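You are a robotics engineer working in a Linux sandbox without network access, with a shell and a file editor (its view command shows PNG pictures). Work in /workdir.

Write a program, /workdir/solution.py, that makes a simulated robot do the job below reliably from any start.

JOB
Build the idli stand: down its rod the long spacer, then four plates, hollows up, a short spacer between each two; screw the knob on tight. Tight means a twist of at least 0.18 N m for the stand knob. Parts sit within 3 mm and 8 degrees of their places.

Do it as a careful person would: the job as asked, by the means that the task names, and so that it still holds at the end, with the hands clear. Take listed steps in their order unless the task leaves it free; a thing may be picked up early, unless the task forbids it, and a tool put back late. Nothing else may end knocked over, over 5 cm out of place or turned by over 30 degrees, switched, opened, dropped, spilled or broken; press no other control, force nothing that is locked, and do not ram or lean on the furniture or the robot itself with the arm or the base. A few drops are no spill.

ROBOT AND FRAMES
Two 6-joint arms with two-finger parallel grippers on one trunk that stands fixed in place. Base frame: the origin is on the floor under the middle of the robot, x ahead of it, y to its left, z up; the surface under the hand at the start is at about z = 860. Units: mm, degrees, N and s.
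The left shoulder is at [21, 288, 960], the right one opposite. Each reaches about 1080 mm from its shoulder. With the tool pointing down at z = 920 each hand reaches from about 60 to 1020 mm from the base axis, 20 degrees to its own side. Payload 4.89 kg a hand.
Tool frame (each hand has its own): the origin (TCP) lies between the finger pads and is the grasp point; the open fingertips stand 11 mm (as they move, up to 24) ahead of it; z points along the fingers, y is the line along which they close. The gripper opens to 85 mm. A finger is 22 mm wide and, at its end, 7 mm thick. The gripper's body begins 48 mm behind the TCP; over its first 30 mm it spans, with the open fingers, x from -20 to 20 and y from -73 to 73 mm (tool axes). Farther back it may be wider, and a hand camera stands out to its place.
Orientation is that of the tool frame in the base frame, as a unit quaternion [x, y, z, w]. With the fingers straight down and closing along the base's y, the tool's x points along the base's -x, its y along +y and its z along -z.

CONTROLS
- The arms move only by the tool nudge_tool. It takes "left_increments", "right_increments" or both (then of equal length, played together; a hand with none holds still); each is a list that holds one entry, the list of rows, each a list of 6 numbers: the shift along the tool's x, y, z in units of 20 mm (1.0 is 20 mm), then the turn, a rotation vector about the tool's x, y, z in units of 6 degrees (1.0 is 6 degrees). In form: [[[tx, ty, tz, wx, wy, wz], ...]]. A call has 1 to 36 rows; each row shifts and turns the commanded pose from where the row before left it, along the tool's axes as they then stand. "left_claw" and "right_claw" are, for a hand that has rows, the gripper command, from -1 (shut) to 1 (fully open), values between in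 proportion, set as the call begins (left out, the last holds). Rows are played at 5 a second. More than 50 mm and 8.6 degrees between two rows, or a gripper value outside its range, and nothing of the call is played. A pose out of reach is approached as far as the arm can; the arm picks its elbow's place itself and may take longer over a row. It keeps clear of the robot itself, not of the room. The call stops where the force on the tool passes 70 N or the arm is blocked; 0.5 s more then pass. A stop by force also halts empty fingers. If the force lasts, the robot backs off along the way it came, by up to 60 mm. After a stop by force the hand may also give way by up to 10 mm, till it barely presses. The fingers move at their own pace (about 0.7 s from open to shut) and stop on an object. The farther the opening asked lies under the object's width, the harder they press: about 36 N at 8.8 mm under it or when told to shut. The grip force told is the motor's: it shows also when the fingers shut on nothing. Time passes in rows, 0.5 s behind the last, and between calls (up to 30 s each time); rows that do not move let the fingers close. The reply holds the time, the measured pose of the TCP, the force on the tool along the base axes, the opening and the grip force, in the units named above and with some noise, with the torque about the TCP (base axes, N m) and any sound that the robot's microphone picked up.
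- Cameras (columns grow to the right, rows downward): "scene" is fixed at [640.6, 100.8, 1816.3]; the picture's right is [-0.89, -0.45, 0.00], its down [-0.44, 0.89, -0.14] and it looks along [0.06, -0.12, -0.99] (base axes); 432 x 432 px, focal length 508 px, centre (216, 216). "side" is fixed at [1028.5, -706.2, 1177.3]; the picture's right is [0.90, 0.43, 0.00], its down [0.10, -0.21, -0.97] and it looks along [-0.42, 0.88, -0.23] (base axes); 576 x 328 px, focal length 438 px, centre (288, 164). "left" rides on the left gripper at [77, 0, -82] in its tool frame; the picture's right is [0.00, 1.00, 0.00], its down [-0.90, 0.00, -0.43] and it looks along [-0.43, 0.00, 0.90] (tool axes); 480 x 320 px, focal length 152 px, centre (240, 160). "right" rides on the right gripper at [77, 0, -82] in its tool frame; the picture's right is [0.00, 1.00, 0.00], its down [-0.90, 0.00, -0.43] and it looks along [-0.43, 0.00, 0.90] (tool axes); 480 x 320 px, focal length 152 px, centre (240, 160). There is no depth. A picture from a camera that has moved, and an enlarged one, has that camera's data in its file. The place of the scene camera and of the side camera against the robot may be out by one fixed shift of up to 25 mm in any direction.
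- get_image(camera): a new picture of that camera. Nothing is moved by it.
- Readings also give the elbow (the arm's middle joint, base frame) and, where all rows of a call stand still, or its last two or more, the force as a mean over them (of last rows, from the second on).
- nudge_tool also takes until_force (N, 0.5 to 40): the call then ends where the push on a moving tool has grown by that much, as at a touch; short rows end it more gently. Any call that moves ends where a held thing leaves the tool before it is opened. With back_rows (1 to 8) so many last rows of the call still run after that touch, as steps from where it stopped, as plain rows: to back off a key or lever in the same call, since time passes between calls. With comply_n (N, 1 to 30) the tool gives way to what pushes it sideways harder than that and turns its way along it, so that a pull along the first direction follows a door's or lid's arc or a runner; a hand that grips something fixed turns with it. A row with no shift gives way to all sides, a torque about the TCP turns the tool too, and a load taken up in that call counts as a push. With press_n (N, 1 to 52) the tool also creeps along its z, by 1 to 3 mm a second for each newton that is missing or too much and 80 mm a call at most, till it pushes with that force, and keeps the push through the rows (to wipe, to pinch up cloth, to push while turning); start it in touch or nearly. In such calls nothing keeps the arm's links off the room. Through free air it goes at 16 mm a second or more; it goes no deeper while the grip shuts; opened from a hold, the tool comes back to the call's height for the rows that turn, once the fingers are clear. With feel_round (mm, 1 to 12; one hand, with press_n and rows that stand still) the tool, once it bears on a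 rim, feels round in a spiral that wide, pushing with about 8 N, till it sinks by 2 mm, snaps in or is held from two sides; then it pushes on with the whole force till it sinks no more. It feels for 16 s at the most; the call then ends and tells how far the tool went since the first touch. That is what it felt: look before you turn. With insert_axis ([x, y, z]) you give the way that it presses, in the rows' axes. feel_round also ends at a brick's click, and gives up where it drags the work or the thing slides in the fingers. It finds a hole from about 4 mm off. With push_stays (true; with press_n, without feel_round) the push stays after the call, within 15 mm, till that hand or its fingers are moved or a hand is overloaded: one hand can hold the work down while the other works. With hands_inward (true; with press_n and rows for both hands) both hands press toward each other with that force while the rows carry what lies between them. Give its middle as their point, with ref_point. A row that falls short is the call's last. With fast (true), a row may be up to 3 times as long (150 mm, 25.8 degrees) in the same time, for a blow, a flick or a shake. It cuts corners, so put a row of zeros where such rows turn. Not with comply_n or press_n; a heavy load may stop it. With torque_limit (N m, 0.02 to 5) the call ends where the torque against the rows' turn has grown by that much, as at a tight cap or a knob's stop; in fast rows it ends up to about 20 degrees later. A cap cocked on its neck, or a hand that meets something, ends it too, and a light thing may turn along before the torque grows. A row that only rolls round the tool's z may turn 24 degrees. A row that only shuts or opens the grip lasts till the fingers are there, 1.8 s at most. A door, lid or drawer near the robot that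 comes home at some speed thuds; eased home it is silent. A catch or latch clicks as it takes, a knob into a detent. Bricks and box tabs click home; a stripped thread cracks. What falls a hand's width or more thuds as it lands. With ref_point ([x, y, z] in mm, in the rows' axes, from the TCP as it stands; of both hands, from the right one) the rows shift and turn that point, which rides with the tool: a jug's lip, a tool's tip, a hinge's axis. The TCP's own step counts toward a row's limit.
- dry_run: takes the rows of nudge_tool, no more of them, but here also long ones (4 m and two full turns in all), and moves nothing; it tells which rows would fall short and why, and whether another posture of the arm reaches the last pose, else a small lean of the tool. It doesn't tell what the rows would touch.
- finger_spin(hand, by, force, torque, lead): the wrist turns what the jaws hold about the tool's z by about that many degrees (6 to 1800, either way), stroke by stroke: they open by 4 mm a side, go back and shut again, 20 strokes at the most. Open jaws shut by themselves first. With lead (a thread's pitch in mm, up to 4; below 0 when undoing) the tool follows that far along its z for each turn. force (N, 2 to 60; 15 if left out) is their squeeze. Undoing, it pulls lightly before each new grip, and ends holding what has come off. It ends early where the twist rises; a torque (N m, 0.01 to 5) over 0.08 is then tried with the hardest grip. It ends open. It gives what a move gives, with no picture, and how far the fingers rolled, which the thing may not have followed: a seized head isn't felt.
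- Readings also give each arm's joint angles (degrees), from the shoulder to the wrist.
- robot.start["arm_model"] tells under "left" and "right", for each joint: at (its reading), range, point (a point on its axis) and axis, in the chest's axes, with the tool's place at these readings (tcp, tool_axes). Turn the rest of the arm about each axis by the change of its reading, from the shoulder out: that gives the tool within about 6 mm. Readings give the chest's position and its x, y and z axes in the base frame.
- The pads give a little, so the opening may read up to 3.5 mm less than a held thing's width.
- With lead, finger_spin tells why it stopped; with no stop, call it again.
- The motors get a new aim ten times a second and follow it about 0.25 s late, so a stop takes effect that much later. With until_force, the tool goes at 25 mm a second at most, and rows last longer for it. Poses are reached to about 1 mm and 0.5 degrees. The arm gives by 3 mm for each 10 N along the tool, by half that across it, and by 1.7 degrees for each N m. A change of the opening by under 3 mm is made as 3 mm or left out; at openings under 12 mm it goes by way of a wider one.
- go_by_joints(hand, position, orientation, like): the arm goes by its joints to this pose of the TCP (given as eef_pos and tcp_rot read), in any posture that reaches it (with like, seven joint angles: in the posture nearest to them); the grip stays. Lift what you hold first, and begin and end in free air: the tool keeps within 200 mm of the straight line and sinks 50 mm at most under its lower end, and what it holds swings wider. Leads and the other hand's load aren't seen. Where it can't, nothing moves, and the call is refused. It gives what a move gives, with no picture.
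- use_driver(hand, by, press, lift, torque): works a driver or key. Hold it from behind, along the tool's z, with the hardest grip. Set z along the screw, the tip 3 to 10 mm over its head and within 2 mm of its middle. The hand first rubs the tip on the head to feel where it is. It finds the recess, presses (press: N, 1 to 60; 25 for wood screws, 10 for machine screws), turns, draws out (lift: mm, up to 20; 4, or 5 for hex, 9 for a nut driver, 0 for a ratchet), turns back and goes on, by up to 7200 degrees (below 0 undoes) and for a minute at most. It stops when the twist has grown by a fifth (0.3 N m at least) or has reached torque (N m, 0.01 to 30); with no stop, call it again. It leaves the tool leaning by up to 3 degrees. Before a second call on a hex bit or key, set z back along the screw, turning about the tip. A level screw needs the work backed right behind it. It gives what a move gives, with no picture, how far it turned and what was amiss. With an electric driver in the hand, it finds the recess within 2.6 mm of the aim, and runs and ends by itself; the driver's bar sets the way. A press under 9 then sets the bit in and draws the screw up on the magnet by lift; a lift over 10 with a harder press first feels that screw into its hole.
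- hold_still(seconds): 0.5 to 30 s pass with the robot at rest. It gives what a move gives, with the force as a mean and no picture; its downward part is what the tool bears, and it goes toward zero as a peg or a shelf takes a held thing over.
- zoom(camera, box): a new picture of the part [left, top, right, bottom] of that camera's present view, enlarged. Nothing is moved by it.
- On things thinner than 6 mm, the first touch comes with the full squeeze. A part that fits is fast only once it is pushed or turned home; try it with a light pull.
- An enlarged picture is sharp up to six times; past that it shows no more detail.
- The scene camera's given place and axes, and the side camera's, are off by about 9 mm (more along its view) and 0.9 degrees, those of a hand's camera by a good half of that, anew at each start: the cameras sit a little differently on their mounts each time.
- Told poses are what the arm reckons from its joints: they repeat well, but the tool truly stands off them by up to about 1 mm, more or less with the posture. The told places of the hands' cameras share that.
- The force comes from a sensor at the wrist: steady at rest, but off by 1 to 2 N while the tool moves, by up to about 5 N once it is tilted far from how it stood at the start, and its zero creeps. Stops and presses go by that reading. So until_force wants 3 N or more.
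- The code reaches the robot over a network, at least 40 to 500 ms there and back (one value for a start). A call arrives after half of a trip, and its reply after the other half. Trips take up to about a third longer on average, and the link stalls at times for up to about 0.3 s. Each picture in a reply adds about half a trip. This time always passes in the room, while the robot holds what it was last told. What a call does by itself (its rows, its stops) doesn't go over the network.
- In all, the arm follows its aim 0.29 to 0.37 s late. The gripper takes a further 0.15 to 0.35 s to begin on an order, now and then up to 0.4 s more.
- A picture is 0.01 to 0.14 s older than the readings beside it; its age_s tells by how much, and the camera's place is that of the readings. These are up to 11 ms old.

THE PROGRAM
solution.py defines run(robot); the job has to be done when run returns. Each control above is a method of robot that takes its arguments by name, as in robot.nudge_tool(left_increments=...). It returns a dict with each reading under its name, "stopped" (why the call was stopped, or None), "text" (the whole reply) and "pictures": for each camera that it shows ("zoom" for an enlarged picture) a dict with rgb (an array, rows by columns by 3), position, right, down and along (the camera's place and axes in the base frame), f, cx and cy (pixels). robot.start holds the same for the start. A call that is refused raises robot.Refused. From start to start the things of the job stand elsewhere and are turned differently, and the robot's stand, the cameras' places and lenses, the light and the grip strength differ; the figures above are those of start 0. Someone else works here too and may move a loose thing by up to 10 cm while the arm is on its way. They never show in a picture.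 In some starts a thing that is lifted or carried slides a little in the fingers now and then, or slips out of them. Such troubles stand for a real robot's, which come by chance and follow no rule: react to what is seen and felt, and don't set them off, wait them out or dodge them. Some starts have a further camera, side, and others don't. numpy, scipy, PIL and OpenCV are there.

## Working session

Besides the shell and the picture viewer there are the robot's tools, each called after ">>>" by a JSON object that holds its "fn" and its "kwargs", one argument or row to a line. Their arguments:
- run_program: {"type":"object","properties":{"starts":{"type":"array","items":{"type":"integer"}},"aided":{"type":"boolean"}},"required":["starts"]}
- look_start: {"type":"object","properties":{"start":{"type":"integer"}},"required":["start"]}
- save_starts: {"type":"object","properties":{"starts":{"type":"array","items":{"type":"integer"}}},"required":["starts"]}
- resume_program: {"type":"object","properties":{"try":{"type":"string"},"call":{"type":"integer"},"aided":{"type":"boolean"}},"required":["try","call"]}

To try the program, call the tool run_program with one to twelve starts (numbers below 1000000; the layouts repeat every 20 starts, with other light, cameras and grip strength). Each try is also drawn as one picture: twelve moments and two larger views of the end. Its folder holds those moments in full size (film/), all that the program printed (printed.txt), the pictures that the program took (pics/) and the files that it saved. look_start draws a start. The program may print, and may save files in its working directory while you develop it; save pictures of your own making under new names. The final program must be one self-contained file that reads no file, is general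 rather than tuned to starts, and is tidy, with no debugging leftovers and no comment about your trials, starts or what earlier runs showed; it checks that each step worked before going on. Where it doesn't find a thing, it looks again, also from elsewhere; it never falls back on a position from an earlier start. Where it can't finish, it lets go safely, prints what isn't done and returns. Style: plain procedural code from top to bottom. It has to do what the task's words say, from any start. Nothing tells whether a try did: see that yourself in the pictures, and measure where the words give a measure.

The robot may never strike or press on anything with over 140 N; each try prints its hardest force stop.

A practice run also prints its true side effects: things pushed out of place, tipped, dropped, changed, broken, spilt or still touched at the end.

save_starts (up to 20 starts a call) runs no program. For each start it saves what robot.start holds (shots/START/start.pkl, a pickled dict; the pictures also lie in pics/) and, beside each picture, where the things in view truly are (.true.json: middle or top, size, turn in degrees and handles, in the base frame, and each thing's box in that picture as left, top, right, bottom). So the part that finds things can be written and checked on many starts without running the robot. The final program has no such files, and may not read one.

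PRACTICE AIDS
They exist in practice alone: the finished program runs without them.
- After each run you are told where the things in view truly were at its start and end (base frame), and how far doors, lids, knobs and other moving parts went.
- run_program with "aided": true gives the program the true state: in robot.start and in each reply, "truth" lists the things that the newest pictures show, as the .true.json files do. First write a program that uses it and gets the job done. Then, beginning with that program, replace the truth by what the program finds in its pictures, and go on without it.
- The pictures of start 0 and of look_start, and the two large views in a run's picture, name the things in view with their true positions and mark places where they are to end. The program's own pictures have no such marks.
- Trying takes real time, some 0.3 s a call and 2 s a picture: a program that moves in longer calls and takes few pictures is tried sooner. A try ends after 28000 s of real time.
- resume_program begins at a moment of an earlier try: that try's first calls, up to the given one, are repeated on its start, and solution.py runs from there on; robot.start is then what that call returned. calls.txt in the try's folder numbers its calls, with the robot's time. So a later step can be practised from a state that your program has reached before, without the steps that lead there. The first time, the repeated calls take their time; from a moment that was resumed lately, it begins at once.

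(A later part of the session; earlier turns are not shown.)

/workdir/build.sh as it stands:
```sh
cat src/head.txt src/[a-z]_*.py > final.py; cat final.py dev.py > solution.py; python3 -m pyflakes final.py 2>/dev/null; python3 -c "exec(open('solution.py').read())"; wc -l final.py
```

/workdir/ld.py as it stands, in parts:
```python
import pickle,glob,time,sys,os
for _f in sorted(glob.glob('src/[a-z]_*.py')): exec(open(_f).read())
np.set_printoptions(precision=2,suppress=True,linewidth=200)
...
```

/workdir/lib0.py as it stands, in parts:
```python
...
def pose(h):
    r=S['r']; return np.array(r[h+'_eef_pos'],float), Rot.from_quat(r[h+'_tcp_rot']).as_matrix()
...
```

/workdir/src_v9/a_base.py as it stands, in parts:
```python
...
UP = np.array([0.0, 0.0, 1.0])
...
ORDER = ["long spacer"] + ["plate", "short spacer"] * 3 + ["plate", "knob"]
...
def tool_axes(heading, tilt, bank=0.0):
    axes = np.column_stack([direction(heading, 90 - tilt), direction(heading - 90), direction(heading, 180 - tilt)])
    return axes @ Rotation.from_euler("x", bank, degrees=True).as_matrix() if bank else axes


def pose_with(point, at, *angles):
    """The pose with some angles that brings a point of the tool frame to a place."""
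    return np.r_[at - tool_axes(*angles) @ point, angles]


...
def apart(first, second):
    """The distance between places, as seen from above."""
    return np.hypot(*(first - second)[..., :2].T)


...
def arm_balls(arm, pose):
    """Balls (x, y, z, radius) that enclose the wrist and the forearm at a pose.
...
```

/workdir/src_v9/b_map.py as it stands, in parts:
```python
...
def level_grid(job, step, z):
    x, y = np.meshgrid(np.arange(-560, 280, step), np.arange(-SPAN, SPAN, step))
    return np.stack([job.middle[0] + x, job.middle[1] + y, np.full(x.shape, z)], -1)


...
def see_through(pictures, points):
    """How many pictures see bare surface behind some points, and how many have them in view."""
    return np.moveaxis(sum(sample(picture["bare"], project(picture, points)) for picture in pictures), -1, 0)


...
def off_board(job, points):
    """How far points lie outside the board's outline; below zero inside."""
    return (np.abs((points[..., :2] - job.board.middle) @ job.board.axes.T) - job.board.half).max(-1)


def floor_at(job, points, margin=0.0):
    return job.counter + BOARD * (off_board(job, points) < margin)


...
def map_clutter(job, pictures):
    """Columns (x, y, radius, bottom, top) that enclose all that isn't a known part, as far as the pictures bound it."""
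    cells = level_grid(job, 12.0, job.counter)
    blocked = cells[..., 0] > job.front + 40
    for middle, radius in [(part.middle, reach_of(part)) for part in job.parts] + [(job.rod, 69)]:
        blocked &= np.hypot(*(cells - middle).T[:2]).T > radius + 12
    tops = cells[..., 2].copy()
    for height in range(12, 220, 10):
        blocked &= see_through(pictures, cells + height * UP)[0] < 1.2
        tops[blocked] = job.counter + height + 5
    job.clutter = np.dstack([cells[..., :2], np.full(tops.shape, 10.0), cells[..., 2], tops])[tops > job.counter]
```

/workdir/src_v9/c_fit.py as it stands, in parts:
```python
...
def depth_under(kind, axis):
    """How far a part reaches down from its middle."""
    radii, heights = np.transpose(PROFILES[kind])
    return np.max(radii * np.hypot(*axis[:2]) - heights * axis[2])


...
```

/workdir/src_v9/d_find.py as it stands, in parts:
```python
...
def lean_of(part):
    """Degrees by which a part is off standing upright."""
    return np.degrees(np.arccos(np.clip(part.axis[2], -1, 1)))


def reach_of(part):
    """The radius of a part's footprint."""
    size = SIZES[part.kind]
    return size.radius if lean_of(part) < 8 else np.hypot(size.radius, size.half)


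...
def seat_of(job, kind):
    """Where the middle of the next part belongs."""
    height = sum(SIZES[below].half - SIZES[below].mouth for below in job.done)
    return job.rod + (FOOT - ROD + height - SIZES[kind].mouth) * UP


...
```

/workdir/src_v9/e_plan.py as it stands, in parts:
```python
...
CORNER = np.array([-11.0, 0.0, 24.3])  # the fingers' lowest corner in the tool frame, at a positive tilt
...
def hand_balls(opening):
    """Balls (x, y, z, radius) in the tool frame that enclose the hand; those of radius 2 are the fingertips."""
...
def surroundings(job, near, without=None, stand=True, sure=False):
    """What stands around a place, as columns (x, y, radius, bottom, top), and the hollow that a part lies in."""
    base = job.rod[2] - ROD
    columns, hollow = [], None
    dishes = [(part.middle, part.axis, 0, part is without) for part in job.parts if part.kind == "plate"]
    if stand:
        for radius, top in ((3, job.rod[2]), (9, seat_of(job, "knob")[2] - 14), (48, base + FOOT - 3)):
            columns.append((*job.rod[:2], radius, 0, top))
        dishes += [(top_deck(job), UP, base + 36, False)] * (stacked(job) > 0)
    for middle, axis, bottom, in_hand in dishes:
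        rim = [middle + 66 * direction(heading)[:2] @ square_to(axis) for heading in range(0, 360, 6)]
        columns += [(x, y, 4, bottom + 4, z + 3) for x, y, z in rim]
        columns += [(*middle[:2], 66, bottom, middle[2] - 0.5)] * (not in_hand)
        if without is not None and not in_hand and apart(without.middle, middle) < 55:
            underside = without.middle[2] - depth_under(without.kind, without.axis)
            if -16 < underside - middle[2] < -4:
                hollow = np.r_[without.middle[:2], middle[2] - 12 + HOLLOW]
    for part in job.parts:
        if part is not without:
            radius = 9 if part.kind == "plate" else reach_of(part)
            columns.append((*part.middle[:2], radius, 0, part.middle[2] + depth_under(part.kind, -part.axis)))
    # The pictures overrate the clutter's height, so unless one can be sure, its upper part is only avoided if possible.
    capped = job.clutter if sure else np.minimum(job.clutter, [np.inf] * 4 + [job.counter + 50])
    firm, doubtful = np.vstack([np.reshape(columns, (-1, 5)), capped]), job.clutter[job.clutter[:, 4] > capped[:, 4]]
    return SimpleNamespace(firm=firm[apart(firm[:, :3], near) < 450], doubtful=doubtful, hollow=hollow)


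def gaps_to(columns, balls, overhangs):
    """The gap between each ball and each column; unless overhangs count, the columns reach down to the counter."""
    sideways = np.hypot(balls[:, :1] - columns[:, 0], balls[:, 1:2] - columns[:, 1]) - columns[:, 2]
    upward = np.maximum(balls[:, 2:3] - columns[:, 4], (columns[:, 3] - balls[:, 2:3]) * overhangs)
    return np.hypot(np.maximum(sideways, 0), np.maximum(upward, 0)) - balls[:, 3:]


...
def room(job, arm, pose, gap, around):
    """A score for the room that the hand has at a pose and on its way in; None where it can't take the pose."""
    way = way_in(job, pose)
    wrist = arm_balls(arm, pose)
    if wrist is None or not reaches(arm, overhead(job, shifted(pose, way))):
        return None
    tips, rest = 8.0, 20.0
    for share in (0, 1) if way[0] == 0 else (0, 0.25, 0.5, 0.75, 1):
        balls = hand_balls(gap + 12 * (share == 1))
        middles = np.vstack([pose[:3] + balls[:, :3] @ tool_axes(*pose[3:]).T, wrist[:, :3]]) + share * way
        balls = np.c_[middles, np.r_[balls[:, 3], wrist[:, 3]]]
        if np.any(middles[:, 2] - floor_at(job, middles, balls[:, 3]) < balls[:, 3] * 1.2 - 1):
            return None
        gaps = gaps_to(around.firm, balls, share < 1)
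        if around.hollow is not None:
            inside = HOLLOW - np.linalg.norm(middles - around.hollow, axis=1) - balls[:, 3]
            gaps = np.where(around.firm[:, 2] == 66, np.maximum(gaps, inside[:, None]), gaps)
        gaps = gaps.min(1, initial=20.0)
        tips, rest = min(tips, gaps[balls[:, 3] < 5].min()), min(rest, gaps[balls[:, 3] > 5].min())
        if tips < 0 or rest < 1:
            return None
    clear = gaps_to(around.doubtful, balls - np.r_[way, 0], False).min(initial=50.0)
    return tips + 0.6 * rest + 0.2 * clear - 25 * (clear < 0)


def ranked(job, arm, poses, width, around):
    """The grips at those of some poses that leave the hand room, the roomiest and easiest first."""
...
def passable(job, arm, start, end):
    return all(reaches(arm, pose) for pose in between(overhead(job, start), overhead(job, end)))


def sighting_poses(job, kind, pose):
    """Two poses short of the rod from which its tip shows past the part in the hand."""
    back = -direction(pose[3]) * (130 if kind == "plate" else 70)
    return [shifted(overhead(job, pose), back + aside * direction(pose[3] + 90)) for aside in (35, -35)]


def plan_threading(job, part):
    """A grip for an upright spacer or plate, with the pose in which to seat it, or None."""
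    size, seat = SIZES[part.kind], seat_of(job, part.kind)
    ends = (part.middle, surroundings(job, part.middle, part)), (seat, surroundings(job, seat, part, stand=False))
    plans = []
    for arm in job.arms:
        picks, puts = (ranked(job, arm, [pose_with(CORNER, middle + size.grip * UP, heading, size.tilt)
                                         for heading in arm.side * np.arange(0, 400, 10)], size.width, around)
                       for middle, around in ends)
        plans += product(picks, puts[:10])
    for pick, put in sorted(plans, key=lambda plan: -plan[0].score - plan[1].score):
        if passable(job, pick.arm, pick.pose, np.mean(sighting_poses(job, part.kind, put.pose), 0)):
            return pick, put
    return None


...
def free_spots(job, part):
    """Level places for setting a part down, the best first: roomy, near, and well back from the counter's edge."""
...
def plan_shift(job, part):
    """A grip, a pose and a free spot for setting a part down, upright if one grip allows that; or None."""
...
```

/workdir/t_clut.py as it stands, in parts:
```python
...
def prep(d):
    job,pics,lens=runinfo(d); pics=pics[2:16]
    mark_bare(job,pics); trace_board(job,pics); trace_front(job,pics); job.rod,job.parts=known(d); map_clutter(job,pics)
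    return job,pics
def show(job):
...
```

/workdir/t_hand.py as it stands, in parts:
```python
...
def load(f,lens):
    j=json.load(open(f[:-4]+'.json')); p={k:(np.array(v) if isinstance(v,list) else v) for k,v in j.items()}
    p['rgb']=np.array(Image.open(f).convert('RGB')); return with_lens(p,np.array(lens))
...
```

View /workdir/v/m.png

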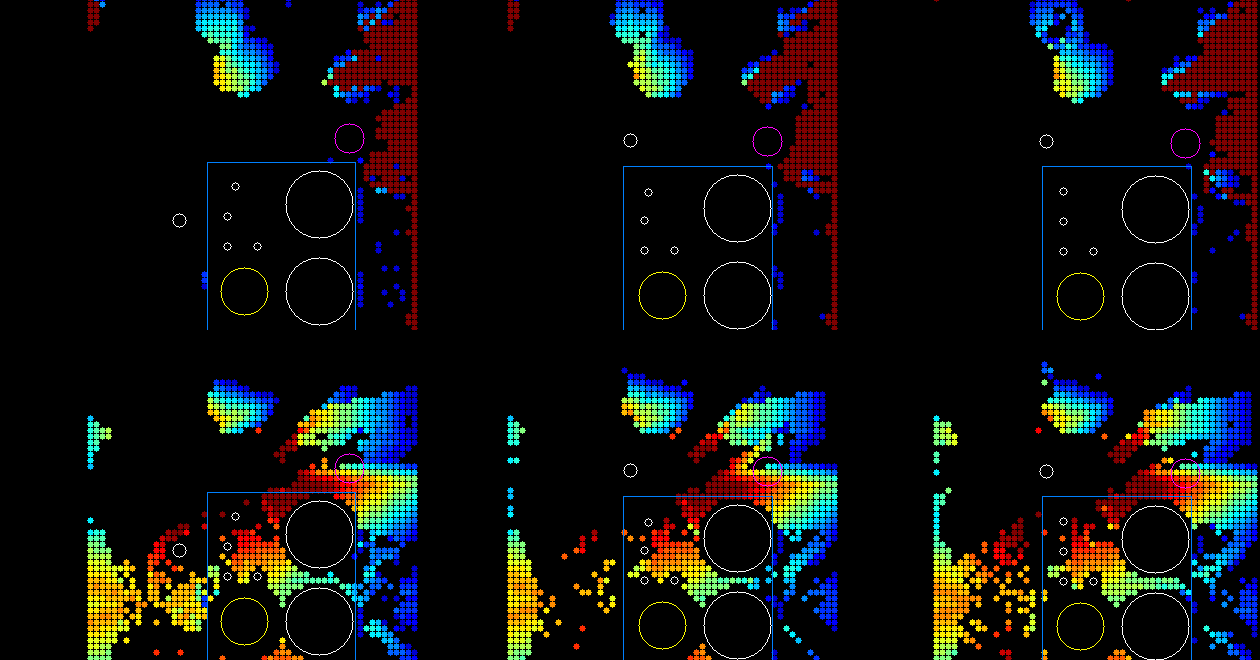

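```bash
cd /workdir; cat > t_scr2.py <<'E'
from t_re import *
import copy
J=pickle.load(open('data/jobs.pkl','rb')); J[439]=pickle.load(open('data/job439.pkl','rb'))
def head_gap(job,g):
    B=arm_balls(g.arm,g.pose); H=hand_balls(40); B=np.vstack([B,np.c_[g.pose[:3]+H[:,:3]@tool_axes(*g.pose[3:]).T,H[:,3]]])
    pts=np.array([[job.rod[0]+210,job.rod[1]+y,985.] for y in(-307,-340,-400,-456)])
    return (np.linalg.norm(B[:,None,:3]-pts,axis=2)-B[:,3:]-[30,15,10,25]).min()
if __name__=='__main__':
  for s in J:
    job=copy.deepcopy(J[s]); job.doubt=0; job.chance=np.random.default_rng(0); out=[]
    for p in job.parts: p.axis=UP
    for kind in ORDER[:8]:
        part=min([p for p in job.parts if p.kind==kind],key=lambda p:apart(p.middle,job.rod))
        plan=plan_threading(job,part)
        out.append('NONE' if plan is None else '%s%d(%d)'%(plan[0].arm.name[0],plan[0].pose[3],min(head_gap(job,plan[0]),head_gap(job,plan[1]))))
        if s==439 and len(job.done)==7:
            for arm in job.arms:
                print([(int(g.pose[3]),round(g.score),round(head_gap(job,g))) for g in ranked(job,arm,[pose_with(CORNER,part.middle+UP,h,45) for h in arm.side*np.arange(0,400,10)],18,surroundings(job,part.middle,part))])
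        job.parts=[p for p in job.parts if p is not part]; job.done.append(kind)
    print(s,np.round(job.rod[:2]),' '.join(out))
E
time python3 t_scr2.py
```

```text
41 [750.  50.] r40(191) r40(129) r40(244) r60(242) r40(222) l-30(326) r30(218) r80(15)
43 [700. 100.] r120(42) l-30(265) r50(226) r60(230) r40(217) l-90(116) l-60(221) l-20(327)
51 [750.  99.] r40(191) l-30(265) r50(206) r60(234) r40(217) r320(117) l-60(226) l-20(327)
40 [750.  50.] r40(190) r40(129) r60(219) r60(242) r60(179) r320(115) l-60(222) l-30(327)
44 [600.   0.] r120(41) r40(130) r70(210) r60(235) r40(216) l-90(116) l-140(128) r100(72)
58 [750. 199.] r360(241) l-50(271) r50(209) l-30(327) r50(192) r340(110) l-60(227) l-20(327)
52 [650.   0.] r40(191) r40(134) r70(210) r60(241) r80(174) r90(81) r40(206) l-90(116)
54 [700. 149.] r360(251) l-40(268) r50(119) l-50(327) r40(217) l-90(118) l-60(227) l-20(327)
112 [650.  -0.] r40(191) r40(133) r70(210) r60(241) r160(63) r90(80) r190(83) r110(-28)
117 [650. 100.] r50(169) l-30(265) r50(221) r60(225) r70(171) l-100(115) l-60(226) l-110(327)
121 [750.  51.] r40(190) r40(129) r40(243) l-50(327) r40(222) l-30(326) l-50(228) r320(116)
124 [600.  -1.] r40(190) r40(130) r40(240) r60(236) r170(82) l-90(116) l-140(129) r100(72)
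138 [750. 200.] r110(61) l-50(271) r50(208) l-30(327) r70(169) l-20(326) l-60(226) r80(15)
[]
[(340, 32, 110), (330, 32, 115), (320, 30, 116), (350, 30, 102), (290, 28, 118), (310, 27, 117), (300, 24, 118), (100, 0, -18), (90, -2, -3), (30, -3, 53), (80, -6, 16), (40, -7, 41), (60, -7, 25), (70, -7, 23), (50, -8, 32)]
439 [700.   0.] r40(190) r40(137) r70(210) r60(246) r30(234) l-30(326) l-60(217) r100(-18)
real	0m46.889s
user	0m40.042s
sys	0m5.566s
```

```bash
cd /workdir; cat > t_scr3.py <<'E'
from t_scr2 import *
for s in (439,112,41,138):
    job=copy.deepcopy(J[s]); job.doubt=0; job.chance=np.random.default_rng(0); job.done=ORDER[:7]
    part=min([p for p in job.parts if p.kind=='plate'],key=lambda p:p.middle[1]); part.axis=UP; job.parts=[part]; seat=seat_of(job,'plate')
    for arm in job.arms:
        picks,puts=(ranked(job,arm,[pose_with(CORNER,m+UP,h,45) for h in arm.side*np.arange(0,400,10)],18,a) for m,a in((part.middle,surroundings(job,part.middle,part)),(seat,surroundings(job,seat,part,stand=False))))
        if not picks: continue
        print(s,arm.name,'puts',sorted(int(g.pose[3]) for g in puts))
        for g in picks[:9]: print('   pick',int(g.pose[3]),round(g.score),round(head_gap(job,g)),[int(p.pose[3]) for p in puts if passable(job,arm,g.pose,np.mean(sighting_poses(job,'plate',p.pose),0))][:8])
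E
python3 t_scr3.py
```

```text
439 right puts [40, 50, 60, 70, 80, 90, 100, 110, 120, 130, 290, 300, 310, 320, 330, 340, 350, 360]
   pick 340 32 110 [300, 310, 320, 330, 340, 350, 360]
   pick 330 32 115 [300, 310, 320, 330, 340, 350, 360]
   pick 320 30 116 [300, 310, 320, 330, 340, 350, 360]
   pick 350 30 102 [300, 310, 320, 330, 340, 350, 360]
   pick 290 28 118 [300, 310, 320, 330, 340, 350, 360]
   pick 310 27 117 [300, 310, 320, 330, 340, 350, 360]
   pick 300 24 118 [300, 310, 320, 330, 340, 350, 360]
   pick 100 0 -18 [60, 70, 50, 80, 40, 90, 100, 110]
   pick 90 -2 -3 [60, 70, 50, 80, 40, 90, 100, 110]
112 left puts [-360, -350, -340, -330, -320, -310, -300, -290, -280, -150, -140, -130, -120, -110, -100, -90, -80, -70, -60, -50]
   pick -90 3 117 [-60, -70, -50, -80, -90, -100, -110, -120]
112 right puts [50, 60, 70, 80, 90, 100, 110, 120, 130, 140, 150, 280, 290, 300, 310, 320, 330, 340, 350, 360]
   pick 330 32 115 [310, 320, 330, 340, 350, 360]
   pick 340 32 110 [310, 320, 330, 340, 350, 360]
   pick 320 31 116 [310, 320, 330, 340, 350, 360]
   pick 350 28 102 [310, 320, 330, 340, 350, 360]
   pick 310 26 117 [310, 320, 330, 340, 350, 360]
   pick 280 25 118 [310, 320, 330, 340, 350, 360]
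   pick 290 24 118 [310, 320, 330, 340, 350, 360]
   pick 300 22 118 [310, 320, 330, 340, 350, 360]
   pick 110 6 -29 [60, 70, 50, 80, 90, 100, 110, 120]
41 right puts [50, 60, 70, 80, 90, 100, 110, 120, 310, 320, 330, 340, 350, 360]
   pick 80 35 16 [60, 70, 50, 80, 90, 100, 110]
   pick 320 33 116 [320, 330, 340, 350, 360]
   pick 330 32 115 [320, 330, 340, 350, 360]
   pick 340 32 110 [320, 330, 340, 350, 360]
   pick 310 30 117 [320, 330, 340, 350, 360]
   pick 350 29 102 [320, 330, 340, 350, 360]
   pick 90 6 -3 [60, 70, 50, 80, 90, 100, 110]
   pick 70 5 23 [60, 70, 50, 80, 90, 100, 110]
   pick 60 1 25 [60, 70, 50, 80, 90, 100, 110]
138 right puts [60, 70, 80, 90, 100, 340, 350, 360, 370]
   pick 80 33 16 [60, 70, 80, 90, 100]
   pick 340 32 110 [360, 370]
   pick 350 28 101 [360, 370]
   pick 360 22 92 [360, 370]
   pick 70 6 23 [60, 70, 80, 90, 100]
   pick 60 2 25 [60, 70, 80, 90, 100]
   pick 50 -1 32 [60, 70, 80, 90, 100]
   pick 40 -5 41 [60, 70, 80, 90, 100]
```

```bash
cd /workdir; python3 - <<'E'
import glob
def sub(old,new):
    hits=[f for f in glob.glob('src/[a-z]_*.py') if old in open(f).read()]
    assert len(hits)==1,(old,hits)
    s=open(hits[0]).read(); assert s.count(old)==1; open(hits[0],'w').write(s.replace(old,new))
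sub("plans += product(picks, puts[:10])","plans += product(picks, puts)")
sub('''    blocked = cells[..., 0] > job.front + 40
    for middle, radius in [(part.middle, reach_of(part)) for part in job.parts] + [(job.rod, 69)]:
        blocked &= np.hypot(*(cells - middle).T[:2]).T > radius + 12
''','''    known = [(part.middle, reach_of(part)) for part in job.parts] + [(job.rod, 69)]
    gaps = np.min([apart(cells, middle).T - radius for middle, radius in known], 0)
    blocked = (cells[..., 0] > job.front + 40) & (gaps > 12)
''')
sub('''    job.clutter = np.dstack([cells[..., :2], np.full(tops.shape, 10.0), cells[..., 2], tops])[tops > job.counter]
''','''    # Next to a part or to the board's edge, what hides only the lowest layer is a shadow.
    solid = tops > job.counter + 20 * ((gaps < 35) | (np.abs(off_board(job, cells)) < 25))
    job.clutter = np.dstack([cells[..., :2], np.full(tops.shape, 10.0), cells[..., 2], tops])[solid]
''')
sub('''    firm, doubtful = np.vstack([np.reshape(columns, (-1, 5)), capped]), job.clutter[job.clutter[:, 4] > capped[:, 4]]
    return SimpleNamespace(firm=firm[apart(firm[:, :3], near) < 450], doubtful=doubtful, hollow=hollow)
''','''    firm, tall = np.vstack([np.reshape(columns, (-1, 5)), capped]), job.clutter[job.clutter[:, 4] > job.counter + 50]
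    return SimpleNamespace(firm=firm[apart(firm[:, :3], near) < 450], tall=tall, hollow=hollow)
''')
sub('''    clear = gaps_to(around.doubtful, balls - np.r_[way, 0], False).min(initial=50.0)
''','''    # A tall thing may have overhangs that aren't mapped, so a wide berth counts.
    clear = gaps_to(around.tall, balls - np.r_[way, 0], False).min(initial=130.0)
''')
E
export OMP_NUM_THREADS=1 OPENBLAS_NUM_THREADS=1; python3 t_re.py; cat > t_k19.py <<'E'
from t_scr2 import *
g=np.random.default_rng(1); out=[]
for i in range(8):
    job=copy.deepcopy(J[439]); job.done=ORDER[:8]; k=job.parts[0]; job.parts=[k]; k.middle=k.middle+np.r_[g.normal(0,2,2),0]; job.rod=job.rod+np.r_[g.normal(0,2,2),0]
    p=plan_shift(job,k); out.append(p and (round(apart(k.middle,job.rod)),p[0].arm.name[0],p[0].pose[3:].tolist(),round(p[0].score),np.round(p[2][:2]).tolist()))
print(*out,sep='\n')
E
python3 t_k19.py & python3 t_scr2.py | grep -v "^\["; wait
```

```text
[]
False True
(95, 'l', [-165.0, -30.0], 151, [587.0, -215.0])
(94, 'l', [-165.0, -30.0], 151, [662.0, -215.0])
(96, 'l', [-165.0, -30.0], 151, [662.0, -215.0])
(97, 'l', [-165.0, -30.0], 151, [662.0, -215.0])
(95, 'l', [-165.0, -30.0], 151, [662.0, -215.0])
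(100, 'l', [-165.0, -30.0], 151, [662.0, -215.0])
(102, 'l', [-150.0, -30.0], 152, [662.0, -215.0])
(99, 'l', [-165.0, -30.0], 151, [662.0, -215.0])
41 [750.  50.] l-310(179) l-40(268) r40(255) r60(167) r40(175) l-320(253) l-50(228) r80(15)
43 [700. 100.] l-310(179) l-30(265) l-290(210) r60(140) l-340(237) l-90(116) l-60(221) l-20(326)
51 [750.  99.] l-340(219) l-30(265) l-310(206) r60(234) l-340(243) r330(115) l-60(226) l-330(260)
40 [750.  50.] l-310(178) l-40(268) l-300(219) r60(167) r40(175) r320(115) l-60(222) l-330(260)
44 [600.   0.] l-320(191) r40(130) r40(144) r60(155) r350(178) l-90(116) l-140(128) r90(77)
58 [750. 199.] l-330(201) l-30(265) l-330(197) l-10(327) r340(245) l-330(53) l-60(227) l-20(327)
52 [650.   0.] l-310(179) r40(134) r40(146) r60(158) r30(166) r90(81) r230(128) l-90(116)
54 [700. 149.] l-280(156) l-30(265) r50(119) l-20(319) r40(217) l-90(118) l-130(151) l-20(322)
112 [650.  -0.] l-310(179) r40(133) l-330(244) r60(144) l-340(243) l-290(260) l-70(221) r330(115)
117 [650. 100.] l-130(189) l-30(265) l-300(197) l-220(302) l-370(213) l-100(115) l-60(226) l-280(255)
121 [750.  51.] l-320(190) l-40(268) l-320(248) r60(242) l-320(222) l-330(253) l-50(228) r340(109)
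124 [600.  -1.] l-310(178) r40(111) l-330(244) r60(136) l-340(243) l-90(116) l-140(129) r100(72)
138 [750. 200.] l-330(201) l-30(265) l-330(197) l-10(326) r340(244) l-20(326) l-60(226) r80(15)
439 [700.   0.] l-310(178) r40(137) r40(240) r60(246) r30(234) l-320(253) l-60(217) r340(109)
```

```bash
cd /workdir; export OMP_NUM_THREADS=1 OPENBLAS_NUM_THREADS=1; cat > t_scr4.py <<'E'
from t_scr2 import *
src=open('src/e_plan.py').read()
exec(src.replace('initial=130.0','initial=%s'%sys.argv[1]))
for s in (41,43,44,52,112,124,138,439):
  line=[]
  for off in ((-126,-255),(-69,-310),(20,-238)):
    job=copy.deepcopy(J[s]); job.doubt=0; job.chance=np.random.default_rng(0); job.done=ORDER[:8]
    m=job.rod+np.r_[off,0]; m[2]=floor_at(job,m)+14
    k=SimpleNamespace(kind='knob',middle=m,axis=-UP,fallen=True,fit=1); job.parts=[k]; out=[]
    for step in range(3):
        if lean_of(k)<8: break
        p=plan_shift(job,k)
        if not p: out.append('NONE'); break
        pick,put,spot=p; out+=[round(head_gap(job,pick)),round(head_gap(job,put))]; job.doubt+=.7
        k.axis=tool_axes(*put.pose[3:])@tool_axes(*pick.pose[3:]).T@k.axis; k.middle=spot+depth_under('knob',k.axis)*UP
    line.append(out)
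  print(sys.argv[1],s,line,flush=True)
E
python3 t_scr4.py 50.0 > /tmp/a.txt & python3 t_scr4.py 130.0 > /tmp/b.txt; wait; cat /tmp/a.txt /tmp/b.txt
```

```text
50.0 41 [[296, 361, 563, 462], [127, 308, 317, 407], [81, 308, 317, 561]]
50.0 43 [[296, 291, 285, 91], [127, 271, 291, 344], [127, 271, 289, 353]]
50.0 44 [[92, 167, 266, 27], [127, 167, 266, 32], [81, 92, 143, 69]]
50.0 52 [[276, 359, 247, 343], [249, 116, 198, 116], [164, 94, 104, 116]]
50.0 112 [[90, 143, 206, 92], [76, 143, 206, 92], [102, 100, 108, 119]]
50.0 124 [[157, 185, 287, -20], [75, 142, 205, -20], [64, 78, 113, 91]]
50.0 138 [[296, 247, 289, 259], [226, 247, 277, 110], [81, 308, 245, 309]]
50.0 439 [[276, 359, 171, 316], [78, 146, 209, 286], [170, 191, 30, 124]]
130.0 41 [[296, 361, 563, 462], [216, 479, 383, 379], [177, 479, 383, 392]]
130.0 43 [[296, 291, 285, 91], [216, 262, 309, 344], [177, 262, 309, 378]]
130.0 44 [[256, 167, 266, 27], [216, 213, 266, 27], [177, 117, 126, 48]]
130.0 52 [[276, 359, 247, 343], [249, 116, 184, 209], [101, 94, 104, 219]]
130.0 112 [[256, 119, 188, 70], [216, 145, 188, 92], [178, 108, 90, 169]]
130.0 124 [[256, 240, 269, 275], [216, 144, 187, -20], [101, 100, 106, 100]]
130.0 138 [[296, 280, 252, 308], [226, 280, 252, 319], [173, 280, 252, 297]]
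130.0 439 [[276, 359, 242, 569], [216, 148, 191, 293], [177, 115, 125, 317]]
```

```bash
cd /workdir; cat > t_hull.py <<'E'
from t_clut import *
def hull(job,pics):
    cells=level_grid(job,12.0,job.counter); out=[]
    for h in range(12,220,10):
        b,s=see_through(pics,cells+h*UP); out.append((b,s))
    return cells,np.array(out)
ims=[]
for d in ('015_start44','015_start43','025_start124'):
    job,pics=prep('runs/'+d); cells,H=hull(job,pics)
    hs=np.arange(12,220,10)[:,None,None]; col=[]
    c=job.rod[:2]+[210,-307]; i=np.unravel_index(np.hypot(*(cells[...,:2]-c).T).T.argmin(),cells.shape[:2]); print(np.round(H[8:16,0,i[0],i[1]],1),np.round(H[8:16,1,i[0],i[1]],1))
    free=cells[...,0]>job.front+40
    for m,r in [(p.middle,reach_of(p)) for p in job.parts]+[(job.rod,69)]: free&=np.hypot(*(cells-m).T[:2]).T>r+12
    for b_,s_ in ((0.3,3.5),(0.6,4.5)):
        occ=(H[:,0]<b_)&(H[:,1]>=s_); tops=(occ*(hs+5)).max(0)*free
        job.clutter=np.dstack([cells[...,:2],np.full(tops.shape,10.),cells[...,2],job.counter+tops])[tops>0]
        b=show(job); cv2.circle(b,tuple(int(v) for v in (c-job.middle+[560,540])/2),15,(255,0,255),1); col.append(b[:330])
    ims.append(np.vstack(col))
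cv2.imwrite('v/m.png',np.hstack(ims))
E
python3 t_hull.py
```

```text
[0. 0. 0. 0. 0. 0. 0. 0.] [3. 2. 2. 2. 2. 2. 2. 2.]
[0. 0. 0. 0. 0. 0. 0. 0.] [3.  3.  3.  2.5 2.  2.  2.  2. ]
[0.7 0.  0.  0.  0.  0.  0.  0. ] [2.7 2.  2.  2.  2.  2.  2.  1. ]
```

View /workdir/v/m.png

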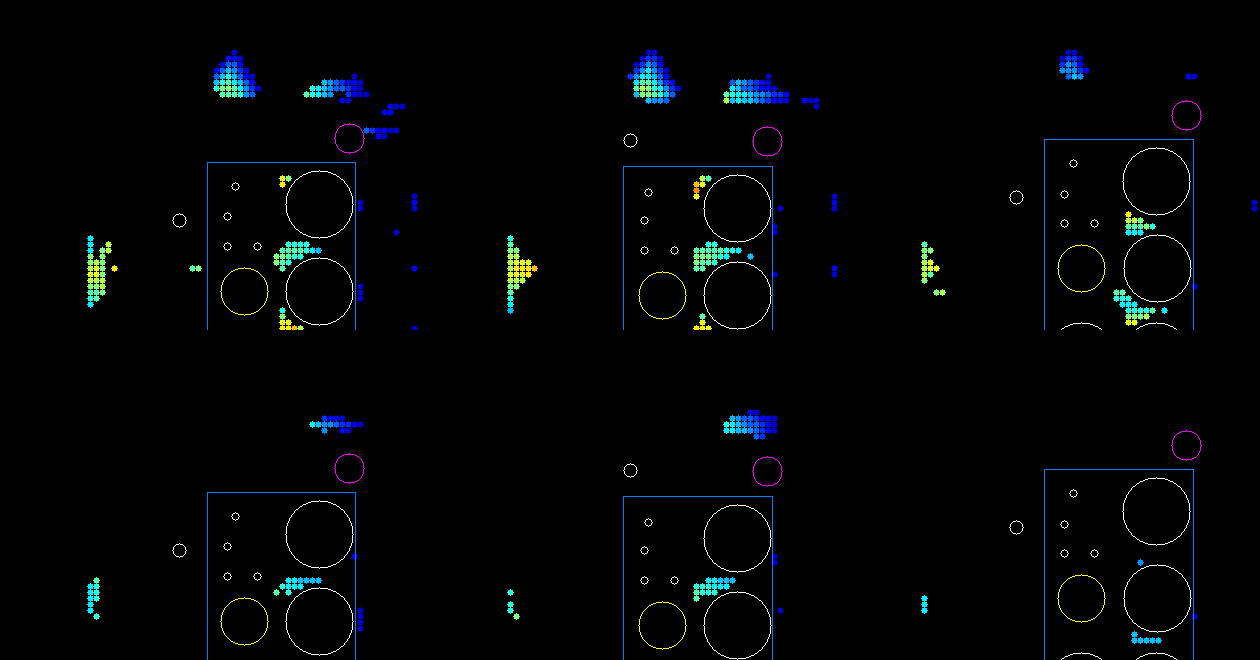

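```bash
cd /workdir; export OMP_NUM_THREADS=1 OPENBLAS_NUM_THREADS=1; cat > sub.py <<'E'
import glob
def sub(old,new):
    hits=[f for f in glob.glob('src/[a-z]_*.py') if old in open(f).read()]
    assert len(hits)==1,(old,hits)
    s=open(hits[0]).read(); assert s.count(old)==1; open(hits[0],'w').write(s.replace(old,new))
E
python3 - <<'E'
from sub import sub
sub('''    return SimpleNamespace(firm=firm[apart(firm[:, :3], near) < 450], tall=tall, hollow=hollow)
''','''    # A tall thing may have overhangs that aren't mapped, so where there is a choice, a wide berth counts.
    berth = 170.0 if sure else 50.0
    return SimpleNamespace(firm=firm[apart(firm[:, :3], near) < 450], tall=tall, berth=berth, hollow=hollow)
''')
sub('''    # A tall thing may have overhangs that aren't mapped, so a wide berth counts.
    clear = gaps_to(around.tall, balls - np.r_[way, 0], False).min(initial=130.0)
''','''    clear = gaps_to(around.tall, balls - np.r_[way, 0], False).min(initial=around.berth)
''')
sub('''        axis = tool_axes(*grip.pose[3:]).T @ part.axis
        for spot, there in spots:
            poses = [pose_with(hold, spot + (depth + 4) * UP, heading, after)
                     for heading in grip.arm.side * np.arange(30, 170, 15)]
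            # A part that will still be lying is easiest to take again with its top toward the robot.
            for put in sorted(ranked(job, grip.arm, poses, grip.width, there),
                              key=lambda put: 15 * tool_axes(*put.pose[3:])[0] @ axis - put.score):
                if passable(job, grip.arm, grip.pose, put.pose):
                    return grip, put, spot
''','''        axis, puts = tool_axes(*grip.pose[3:]).T @ part.axis, []
        for rank, (spot, there) in enumerate(spots):
            poses = [pose_with(hold, spot + (depth + 4) * UP, heading, after)
                     for heading in grip.arm.side * np.arange(30, 170, 15)]
            # A part that will still be lying is easiest to take again with its top toward the robot.
            puts += [(rank / 3 + 15 * tool_axes(*put.pose[3:])[0] @ axis - put.score, put, spot)
                     for put in ranked(job, grip.arm, poses, grip.width, there)]
        for _, put, spot in sorted(puts, key=lambda entry: entry[0]):
            if passable(job, grip.arm, grip.pose, put.pose):
                return grip, put, spot
''')
E
sed -i 's/out+=\[round(head_gap(job,pick)),round(head_gap(job,put))\]/out+=[round(head_gap(job,pick)),round(head_gap(job,put)),"%d,%d"%tuple(spot[:2])]/' t_scr4.py
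(time python3 t_scr4.py 50.0) > /tmp/a.txt 2>&1 & python3 t_scr2.py | grep -v "^\["; wait; cat /tmp/a.txt
```

```text
41 [750.  50.] r40(191) r40(129) r40(244) r60(242) r40(222) l-320(253) r30(218) r80(15)
43 [700. 100.] r120(42) l-30(265) r50(226) r60(230) r40(217) l-90(116) l-60(221) l-20(327)
51 [750.  99.] r40(191) l-30(265) r50(206) r60(234) r40(217) r320(117) l-60(226) l-340(260)
40 [750.  50.] r40(190) r40(129) r60(219) r60(242) r60(179) r320(115) l-60(222) l-330(260)
44 [600.   0.] r120(41) r40(130) r70(210) r60(235) r40(216) l-90(116) l-140(128) r100(72)
58 [750. 199.] l-280(151) l-50(271) r50(209) l-30(327) r50(192) l-330(53) l-60(227) l-20(327)
52 [650.   0.] r40(191) r40(134) r70(210) r60(241) r80(174) r90(81) r40(206) l-90(116)
54 [700. 149.] l-280(156) l-40(268) r50(119) l-50(327) r40(217) l-90(118) l-60(227) l-20(327)
112 [650.  -0.] r40(191) r40(133) r70(210) r60(241) r160(63) r90(80) r190(83) r330(115)
117 [650. 100.] r50(169) l-30(265) r50(221) r60(225) r70(171) l-100(115) l-60(226) l-260(255)
121 [750.  51.] r40(190) r40(129) r40(243) l-50(327) r40(222) l-320(253) l-50(228) r320(116)
124 [600.  -1.] r40(190) r40(130) r40(240) r60(236) r170(82) l-90(116) l-140(129) r100(72)
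138 [750. 200.] r110(61) l-50(271) r50(208) l-30(327) r70(169) l-20(326) l-60(226) r80(15)
439 [700.   0.] r40(190) r40(137) r70(210) r60(246) r30(234) l-320(253) l-60(217) r340(109)
50.0 41 [[296, 363, '575,200', 557, 391, '550,-75'], [127, 280, '550,-100', 352, 318, '575,-50'], [81, 288, '550,-75', 358, 318, '575,-50']]
50.0 43 [[296, 371, '540,279', 571, 371, '540,279'], [127, 243, '515,-121', 320, 341, '515,-96'], [127, 243, '515,-121', 320, 333, '540,-71']]
50.0 44 [[92, 272, '436,-213', 290, 312, '461,-238'], [127, 272, '436,-213', 290, 283, '486,-213'], [81, 272, '436,-213', 290, 296, '436,-238']]
50.0 52 [[276, 359, '493,-147', 247, 339, '468,-147'], [249, 272, '493,-222', 282, 306, '493,-197'], [164, 272, '493,-222', 282, 273, '518,-222']]
50.0 112 [[90, 299, '490,-169', 296, 320, '490,-194'], [76, 299, '490,-169', 296, 325, '465,-194'], [102, 278, '490,-194', 293, 298, '515,-194']]
50.0 124 [[157, 117, '566,-218', 187, 125, '416,-143'], [75, 291, '416,-143', 332, 264, '416,157'], [64, 115, '616,-218', 121, 70, '466,-168']]
50.0 138 [[296, 371, '591,381', 571, 358, '566,331'], [226, 371, '591,381', 571, 371, '591,381'], [81, 293, '591,6', 272, 344, '591,6']]
50.0 439 [[276, 359, '536,-165', 171, 261, '586,-215'], [78, 284, '536,-165', 321, 324, '536,-190'], [170, 283, '536,-215', 295, 306, '536,-190']]

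real	3m37.503s
user	3m7.972s
sys	0m28.327s
```

```bash
cd /workdir; export OMP_NUM_THREADS=1 OPENBLAS_NUM_THREADS=1; python3 - <<'E'
from sub import sub
sub('''    # A tall thing may have overhangs that aren't mapped, so where there is a choice, a wide berth counts.
    berth = 170.0 if sure else 50.0
    return SimpleNamespace(firm=firm[apart(firm[:, :3], near) < 450], tall=tall, berth=berth, hollow=hollow)
''','''    # To be sure, a tall thing gets a wide berth too: it may have overhangs that aren't mapped.
    return SimpleNamespace(firm=firm[apart(firm[:, :3], near) < 450], tall=tall, berth=120 * sure, hollow=hollow)
''')
sub('''    clear = gaps_to(around.tall, balls - np.r_[way, 0], False).min(initial=around.berth)
''','''    clear = (gaps_to(around.tall, balls - np.r_[way, 0], False) - around.berth).min(initial=50.0)
''')
sub('''    """Level places for setting a part down, the best first: roomy, near, and well back from the counter's edge."""''',
'''    """The best level places for setting a part down, scored: roomy, near, and well back from the counter's edge."""''')
sub('''            stretch = max(min(apart(spot, arm.base) for arm in arms) - 700, job.front + 170 - spot[0], 0)
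            score = gap - stretch - apart(spot, part.middle) / 10 + min(spot[0] - job.front, 300) / 5
            scored.append((score + 10 * job.doubt * job.chance.normal(), spot))
    return [spot for _, spot in sorted(scored, key=lambda entry: -entry[0])[:30]]
''','''            stretch = max(min(apart(spot, arm.base) for arm in arms) - 700, 0)
            score = min(gap - radius, 110) - stretch - apart(spot, part.middle) / 10 + min(spot[0] - job.front, 350) / 2
            scored.append((score / 5 + 2 * job.doubt * job.chance.normal(), spot))
    return sorted(scored, key=lambda entry: -entry[0])[:40]
''')
sub("spots = [(spot, surroundings(job, spot, part, sure=True)) for spot in free_spots(job, part)]","spots = [(score, spot, surroundings(job, spot, part, sure=True)) for score, spot in free_spots(job, part)]")
sub("for rank, (spot, there) in enumerate(spots):","for score, spot, there in spots:")
sub("puts += [(rank / 3 + 15 * tool_axes(*put.pose[3:])[0] @ axis - put.score, put, spot)","puts += [(score + put.score - 15 * tool_axes(*put.pose[3:])[0] @ axis, put, spot)")
sub("for _, put, spot in sorted(puts, key=lambda entry: entry[0]):","for _, put, spot in sorted(puts, key=lambda entry: -entry[0]):")
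E
sed -i 's/"%d,%d"%tuple(spot\[:2\])/"%d,%d"%(spot[0]-job.front,spot[1]-job.rod[1])/; s/for s in (41,43,44,52,112,124,138,439):/for s in ((41,44,112,138),(43,52,124,439))[int(sys.argv[2])]:/; s/^    line.append(out)/    line.append(out+[plan_screwing(job,k) is not None])/' t_scr4.py
(time python3 t_scr4.py 50.0 0) > /tmp/a.txt 2>&1 & python3 t_scr4.py 50.0 1; wait; cat /tmp/a.txt
```

```text
50.0 43 [[296, 240, '165,-70', 421, 309, '215,-145', True], [127, 271, '190,-170', 289, 341, '165,-195', True], [127, 271, '190,-170', 289, 333, '190,-170', True]]
50.0 52 [[276, 250, '410,177', 473, 250, '410,177', True], [249, 129, '335,-223', 152, 214, '335,-198', True], [164, 129, '335,-223', 152, 229, '310,-198', True]]
50.0 124 [[157, 109, '355,-192', 166, 106, '355,182', True], [75, 110, '405,-192', 110, 115, '380,-217', True], [64, 115, '380,-217', 121, -20, '330,-217', True]]
50.0 439 [[276, 314, '230,-165', 132, 243, '305,-190', True], [78, 276, '230,-165', 238, 286, '230,-265', True], [170, 261, '230,-215', 224, 286, '230,-265', True]]
50.0 41 [[296, 268, '145,-25', 459, 303, '145,-25', True], [127, 288, '145,-125', 358, 318, '170,-100', True], [81, 288, '145,-125', 358, 326, '145,-125', True]]
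50.0 44 [[92, 262, '245,-213', 225, 77, '320,-188', True], [127, 262, '245,-213', 225, 77, '320,-188', True], [81, 262, '245,-213', 225, 77, '320,-188', True]]
50.0 112 [[276, 220, '330,-168', 155, 173, '330,-168', 112, 235, '305,-193', True], [76, 269, '205,-218', 248, 298, '205,-193', True], [102, 235, '305,-193', 97, 235, '305,-193', True]]
50.0 138 [[296, 367, '215,155', 530, 319, '215,-194', True], [226, 367, '215,155', 530, 309, '215,-219', True], [81, 293, '190,-194', 272, 310, '215,-194', True]]

real	2m4.940s
user	1m45.520s
sys	0m18.330s
```

```bash
cd /workdir; export OMP_NUM_THREADS=1 OPENBLAS_NUM_THREADS=1; cat > t_scr5.py <<'E'
from t_scr2 import *
job=copy.deepcopy(J[124]); job.doubt=0; job.chance=np.random.default_rng(0); job.done=ORDER[:8]
m=job.rod+[20,-238,0]; m[2]=floor_at(job,m)+14
k=SimpleNamespace(kind='knob',middle=m,axis=-UP,fallen=True,fit=1); job.parts=[k]
for step in range(2):
    pick,put,spot=plan_shift(job,k); job.doubt+=.7
    there=surroundings(job,spot,k,sure=True); B=arm_balls(put.arm,put.pose)
    print(put.arm.name,np.round(pick.pose),np.round(put.pose),round(put.score),round(head_gap(job,put)),gaps_to(there.tall,B,False).min().round())
    k.axis=tool_axes(*put.pose[3:])@tool_axes(*pick.pose[3:]).T@k.axis; k.middle=spot+depth_under('knob',k.axis)*UP
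for h in range(30,170,15):
    pose=np.r_[spot+[0,0,25],h,put.pose[4]]; r=room(job,put.arm,pose,41,there)
    print(h,r and round(r),passable(job,put.arm,pick.pose,pose),r and round(head_gap(job,SimpleNamespace(arm=put.arm,pose=pose))),end='; ')
T=there.tall; print(len(T),np.round(T[apart(T[:,:3],job.rod+[210,-307,0])<170][:,[0,1,4]]).astype(int).tolist())
E
python3 t_scr5.py
```

```text
right [ 631. -232.  895.  210.   45.] [ 622. -207.  899.   60.  -45.] 37 115 140.0
right [ 612. -226.  898.  240.  -30.] [ 580. -226.  895.  150.   60.] -29 -20 4.0
30 None True None; 45 None True None; 60 None True None; 75 None True None; 90 None True None; 105 None True None; 120 None True None; 135 None True None; 150 None True None; 165 None True None; 2266 [[824, -470, 1077], [836, -470, 1077], [848, -470, 1077], [812, -458, 1077], [824, -458, 1077], [836, -458, 1077], [848, -458, 1077], [860, -458, 1077], [872, -458, 1077], [884, -458, 1077], [788, -446, 917], [800, -446, 1077], [812, -446, 1077], [824, -446, 1077], [836, -446, 1077], [848, -446, 1077], [860, -446, 1077], [872, -446, 1077], [884, -446, 1077], [896, -446, 1077], [908, -446, 1077], [764, -434, 927], [776, -434, 927], [788, -434, 1077], [800, -434, 1077], [812, -434, 1077], [824, -434, 1077], [836, -434, 1077], [848, -434, 1077], [860, -434, 1077], [872, -434, 1077], [884, -434, 1077], [896, -434, 1077], [908, -434, 1077], [920, -434, 1077], [764, -422, 937], [776, -422, 1077], [788, -422, 1077], [800, -422, 1077], [812, -422, 1077], [824, -422, 1077], [836, -422, 1077], [848, -422, 1077], [860, -422, 1077], [872, -422, 1077], [932, -422, 1077], [776, -410, 1077], [788, -410, 1077], [800, -410, 1077], [812, -410, 1077], [824, -410, 917], [932, -410, 1077], [944, -410, 1077], [788, -398, 927], [800, -398, 917], [812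, -398, 917], [944, -398, 1077], [944, -386, 1077], [944, -374, 1077], [944, -362, 1077], [944, -350, 1077], [944, -338, 1077], [932, -326, 1077], [944, -326, 1077], [932, -314, 1077], [944, -314, 1077], [944, -302, 1077], [944, -290, 1077], [944, -278, 1077], [908, -266, 1077], [920, -266, 1077], [932, -266, 1077], [944, -266, 1077], [932, -254, 1077], [944, -254, 1077], [932, -242, 1077], [944, -242, 1077], [944, -230, 1077], [872, -218, 917], [944, -218, 1077], [944, -206, 1077], [908, -194, 1077], [932, -194, 1077]]
```

```bash
cd /workdir; export OMP_NUM_THREADS=1 OPENBLAS_NUM_THREADS=1; python3 - <<'E'
from sub import sub
sub('''    for grip, hold, after, depth in sorted(options, key=lambda option: -option[0].score)[:40]:
''','''    plans = []
    for grip, hold, after, depth in sorted(options, key=lambda option: -option[0].score)[:40]:
''')
sub('''            if passable(job, grip.arm, grip.pose, put.pose):
                return grip, put, spot
    return None
''','''            if passable(job, grip.arm, grip.pose, put.pose):
                plans.append((grip, put, spot))
                break
        if any(put.score > ROOMY for _, put, _ in plans):
            break
    return max(plans, key=lambda plan: plan[0].score + plan[1].score, default=None)
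''')
sub('''HOLLOW = 34.0  # radius of the sphere that a plate's hollow is cut from
''','''HOLLOW = 34.0  # radius of the sphere that a plate's hollow is cut from
ROOMY = 15.0  # the score from which on a grip is clear of all tall things
''')
E
(time python3 t_scr4.py 50.0 0) > /tmp/a.txt 2>&1 & python3 t_scr4.py 50.0 1 > /tmp/b.txt; wait; cat /tmp/a.txt /tmp/b.txt | python3 -c "
import sys,re,ast
G=[];ok=[]
for l in sys.stdin:
    if l.startswith('50.0'):
        for c in ast.literal_eval(l.split(' ',2)[2]): G+=[x for x in c if type(x) is int]; ok.append(c[-1])
print(sorted(G)[:8],len(ok),all(ok))"; timeout 400 python3 t_fuzz.py plate 100 | head -1
```

```text
[64, 75, 76, 78, 81, 81, 81, 92] 24 True
Counter({('stack', 'shift'): 60, ('edge', 'shift'): 18, ('up', 'turn'): 9, ('stack', 'NONE'): 6, ('up', 'NONE'): 4, ('up', 'other'): 2, ('stack', 'other'): 1}) 9
```

```bash
cd /workdir; sh build.sh; cp final.py solution.py; rm -rf src_v10; cp -r src src_v10; awk 'length>120' solution.py; grep -c "open(\|truth\|_SKIP" solution.py
```

```text
1393 final.py
0
```

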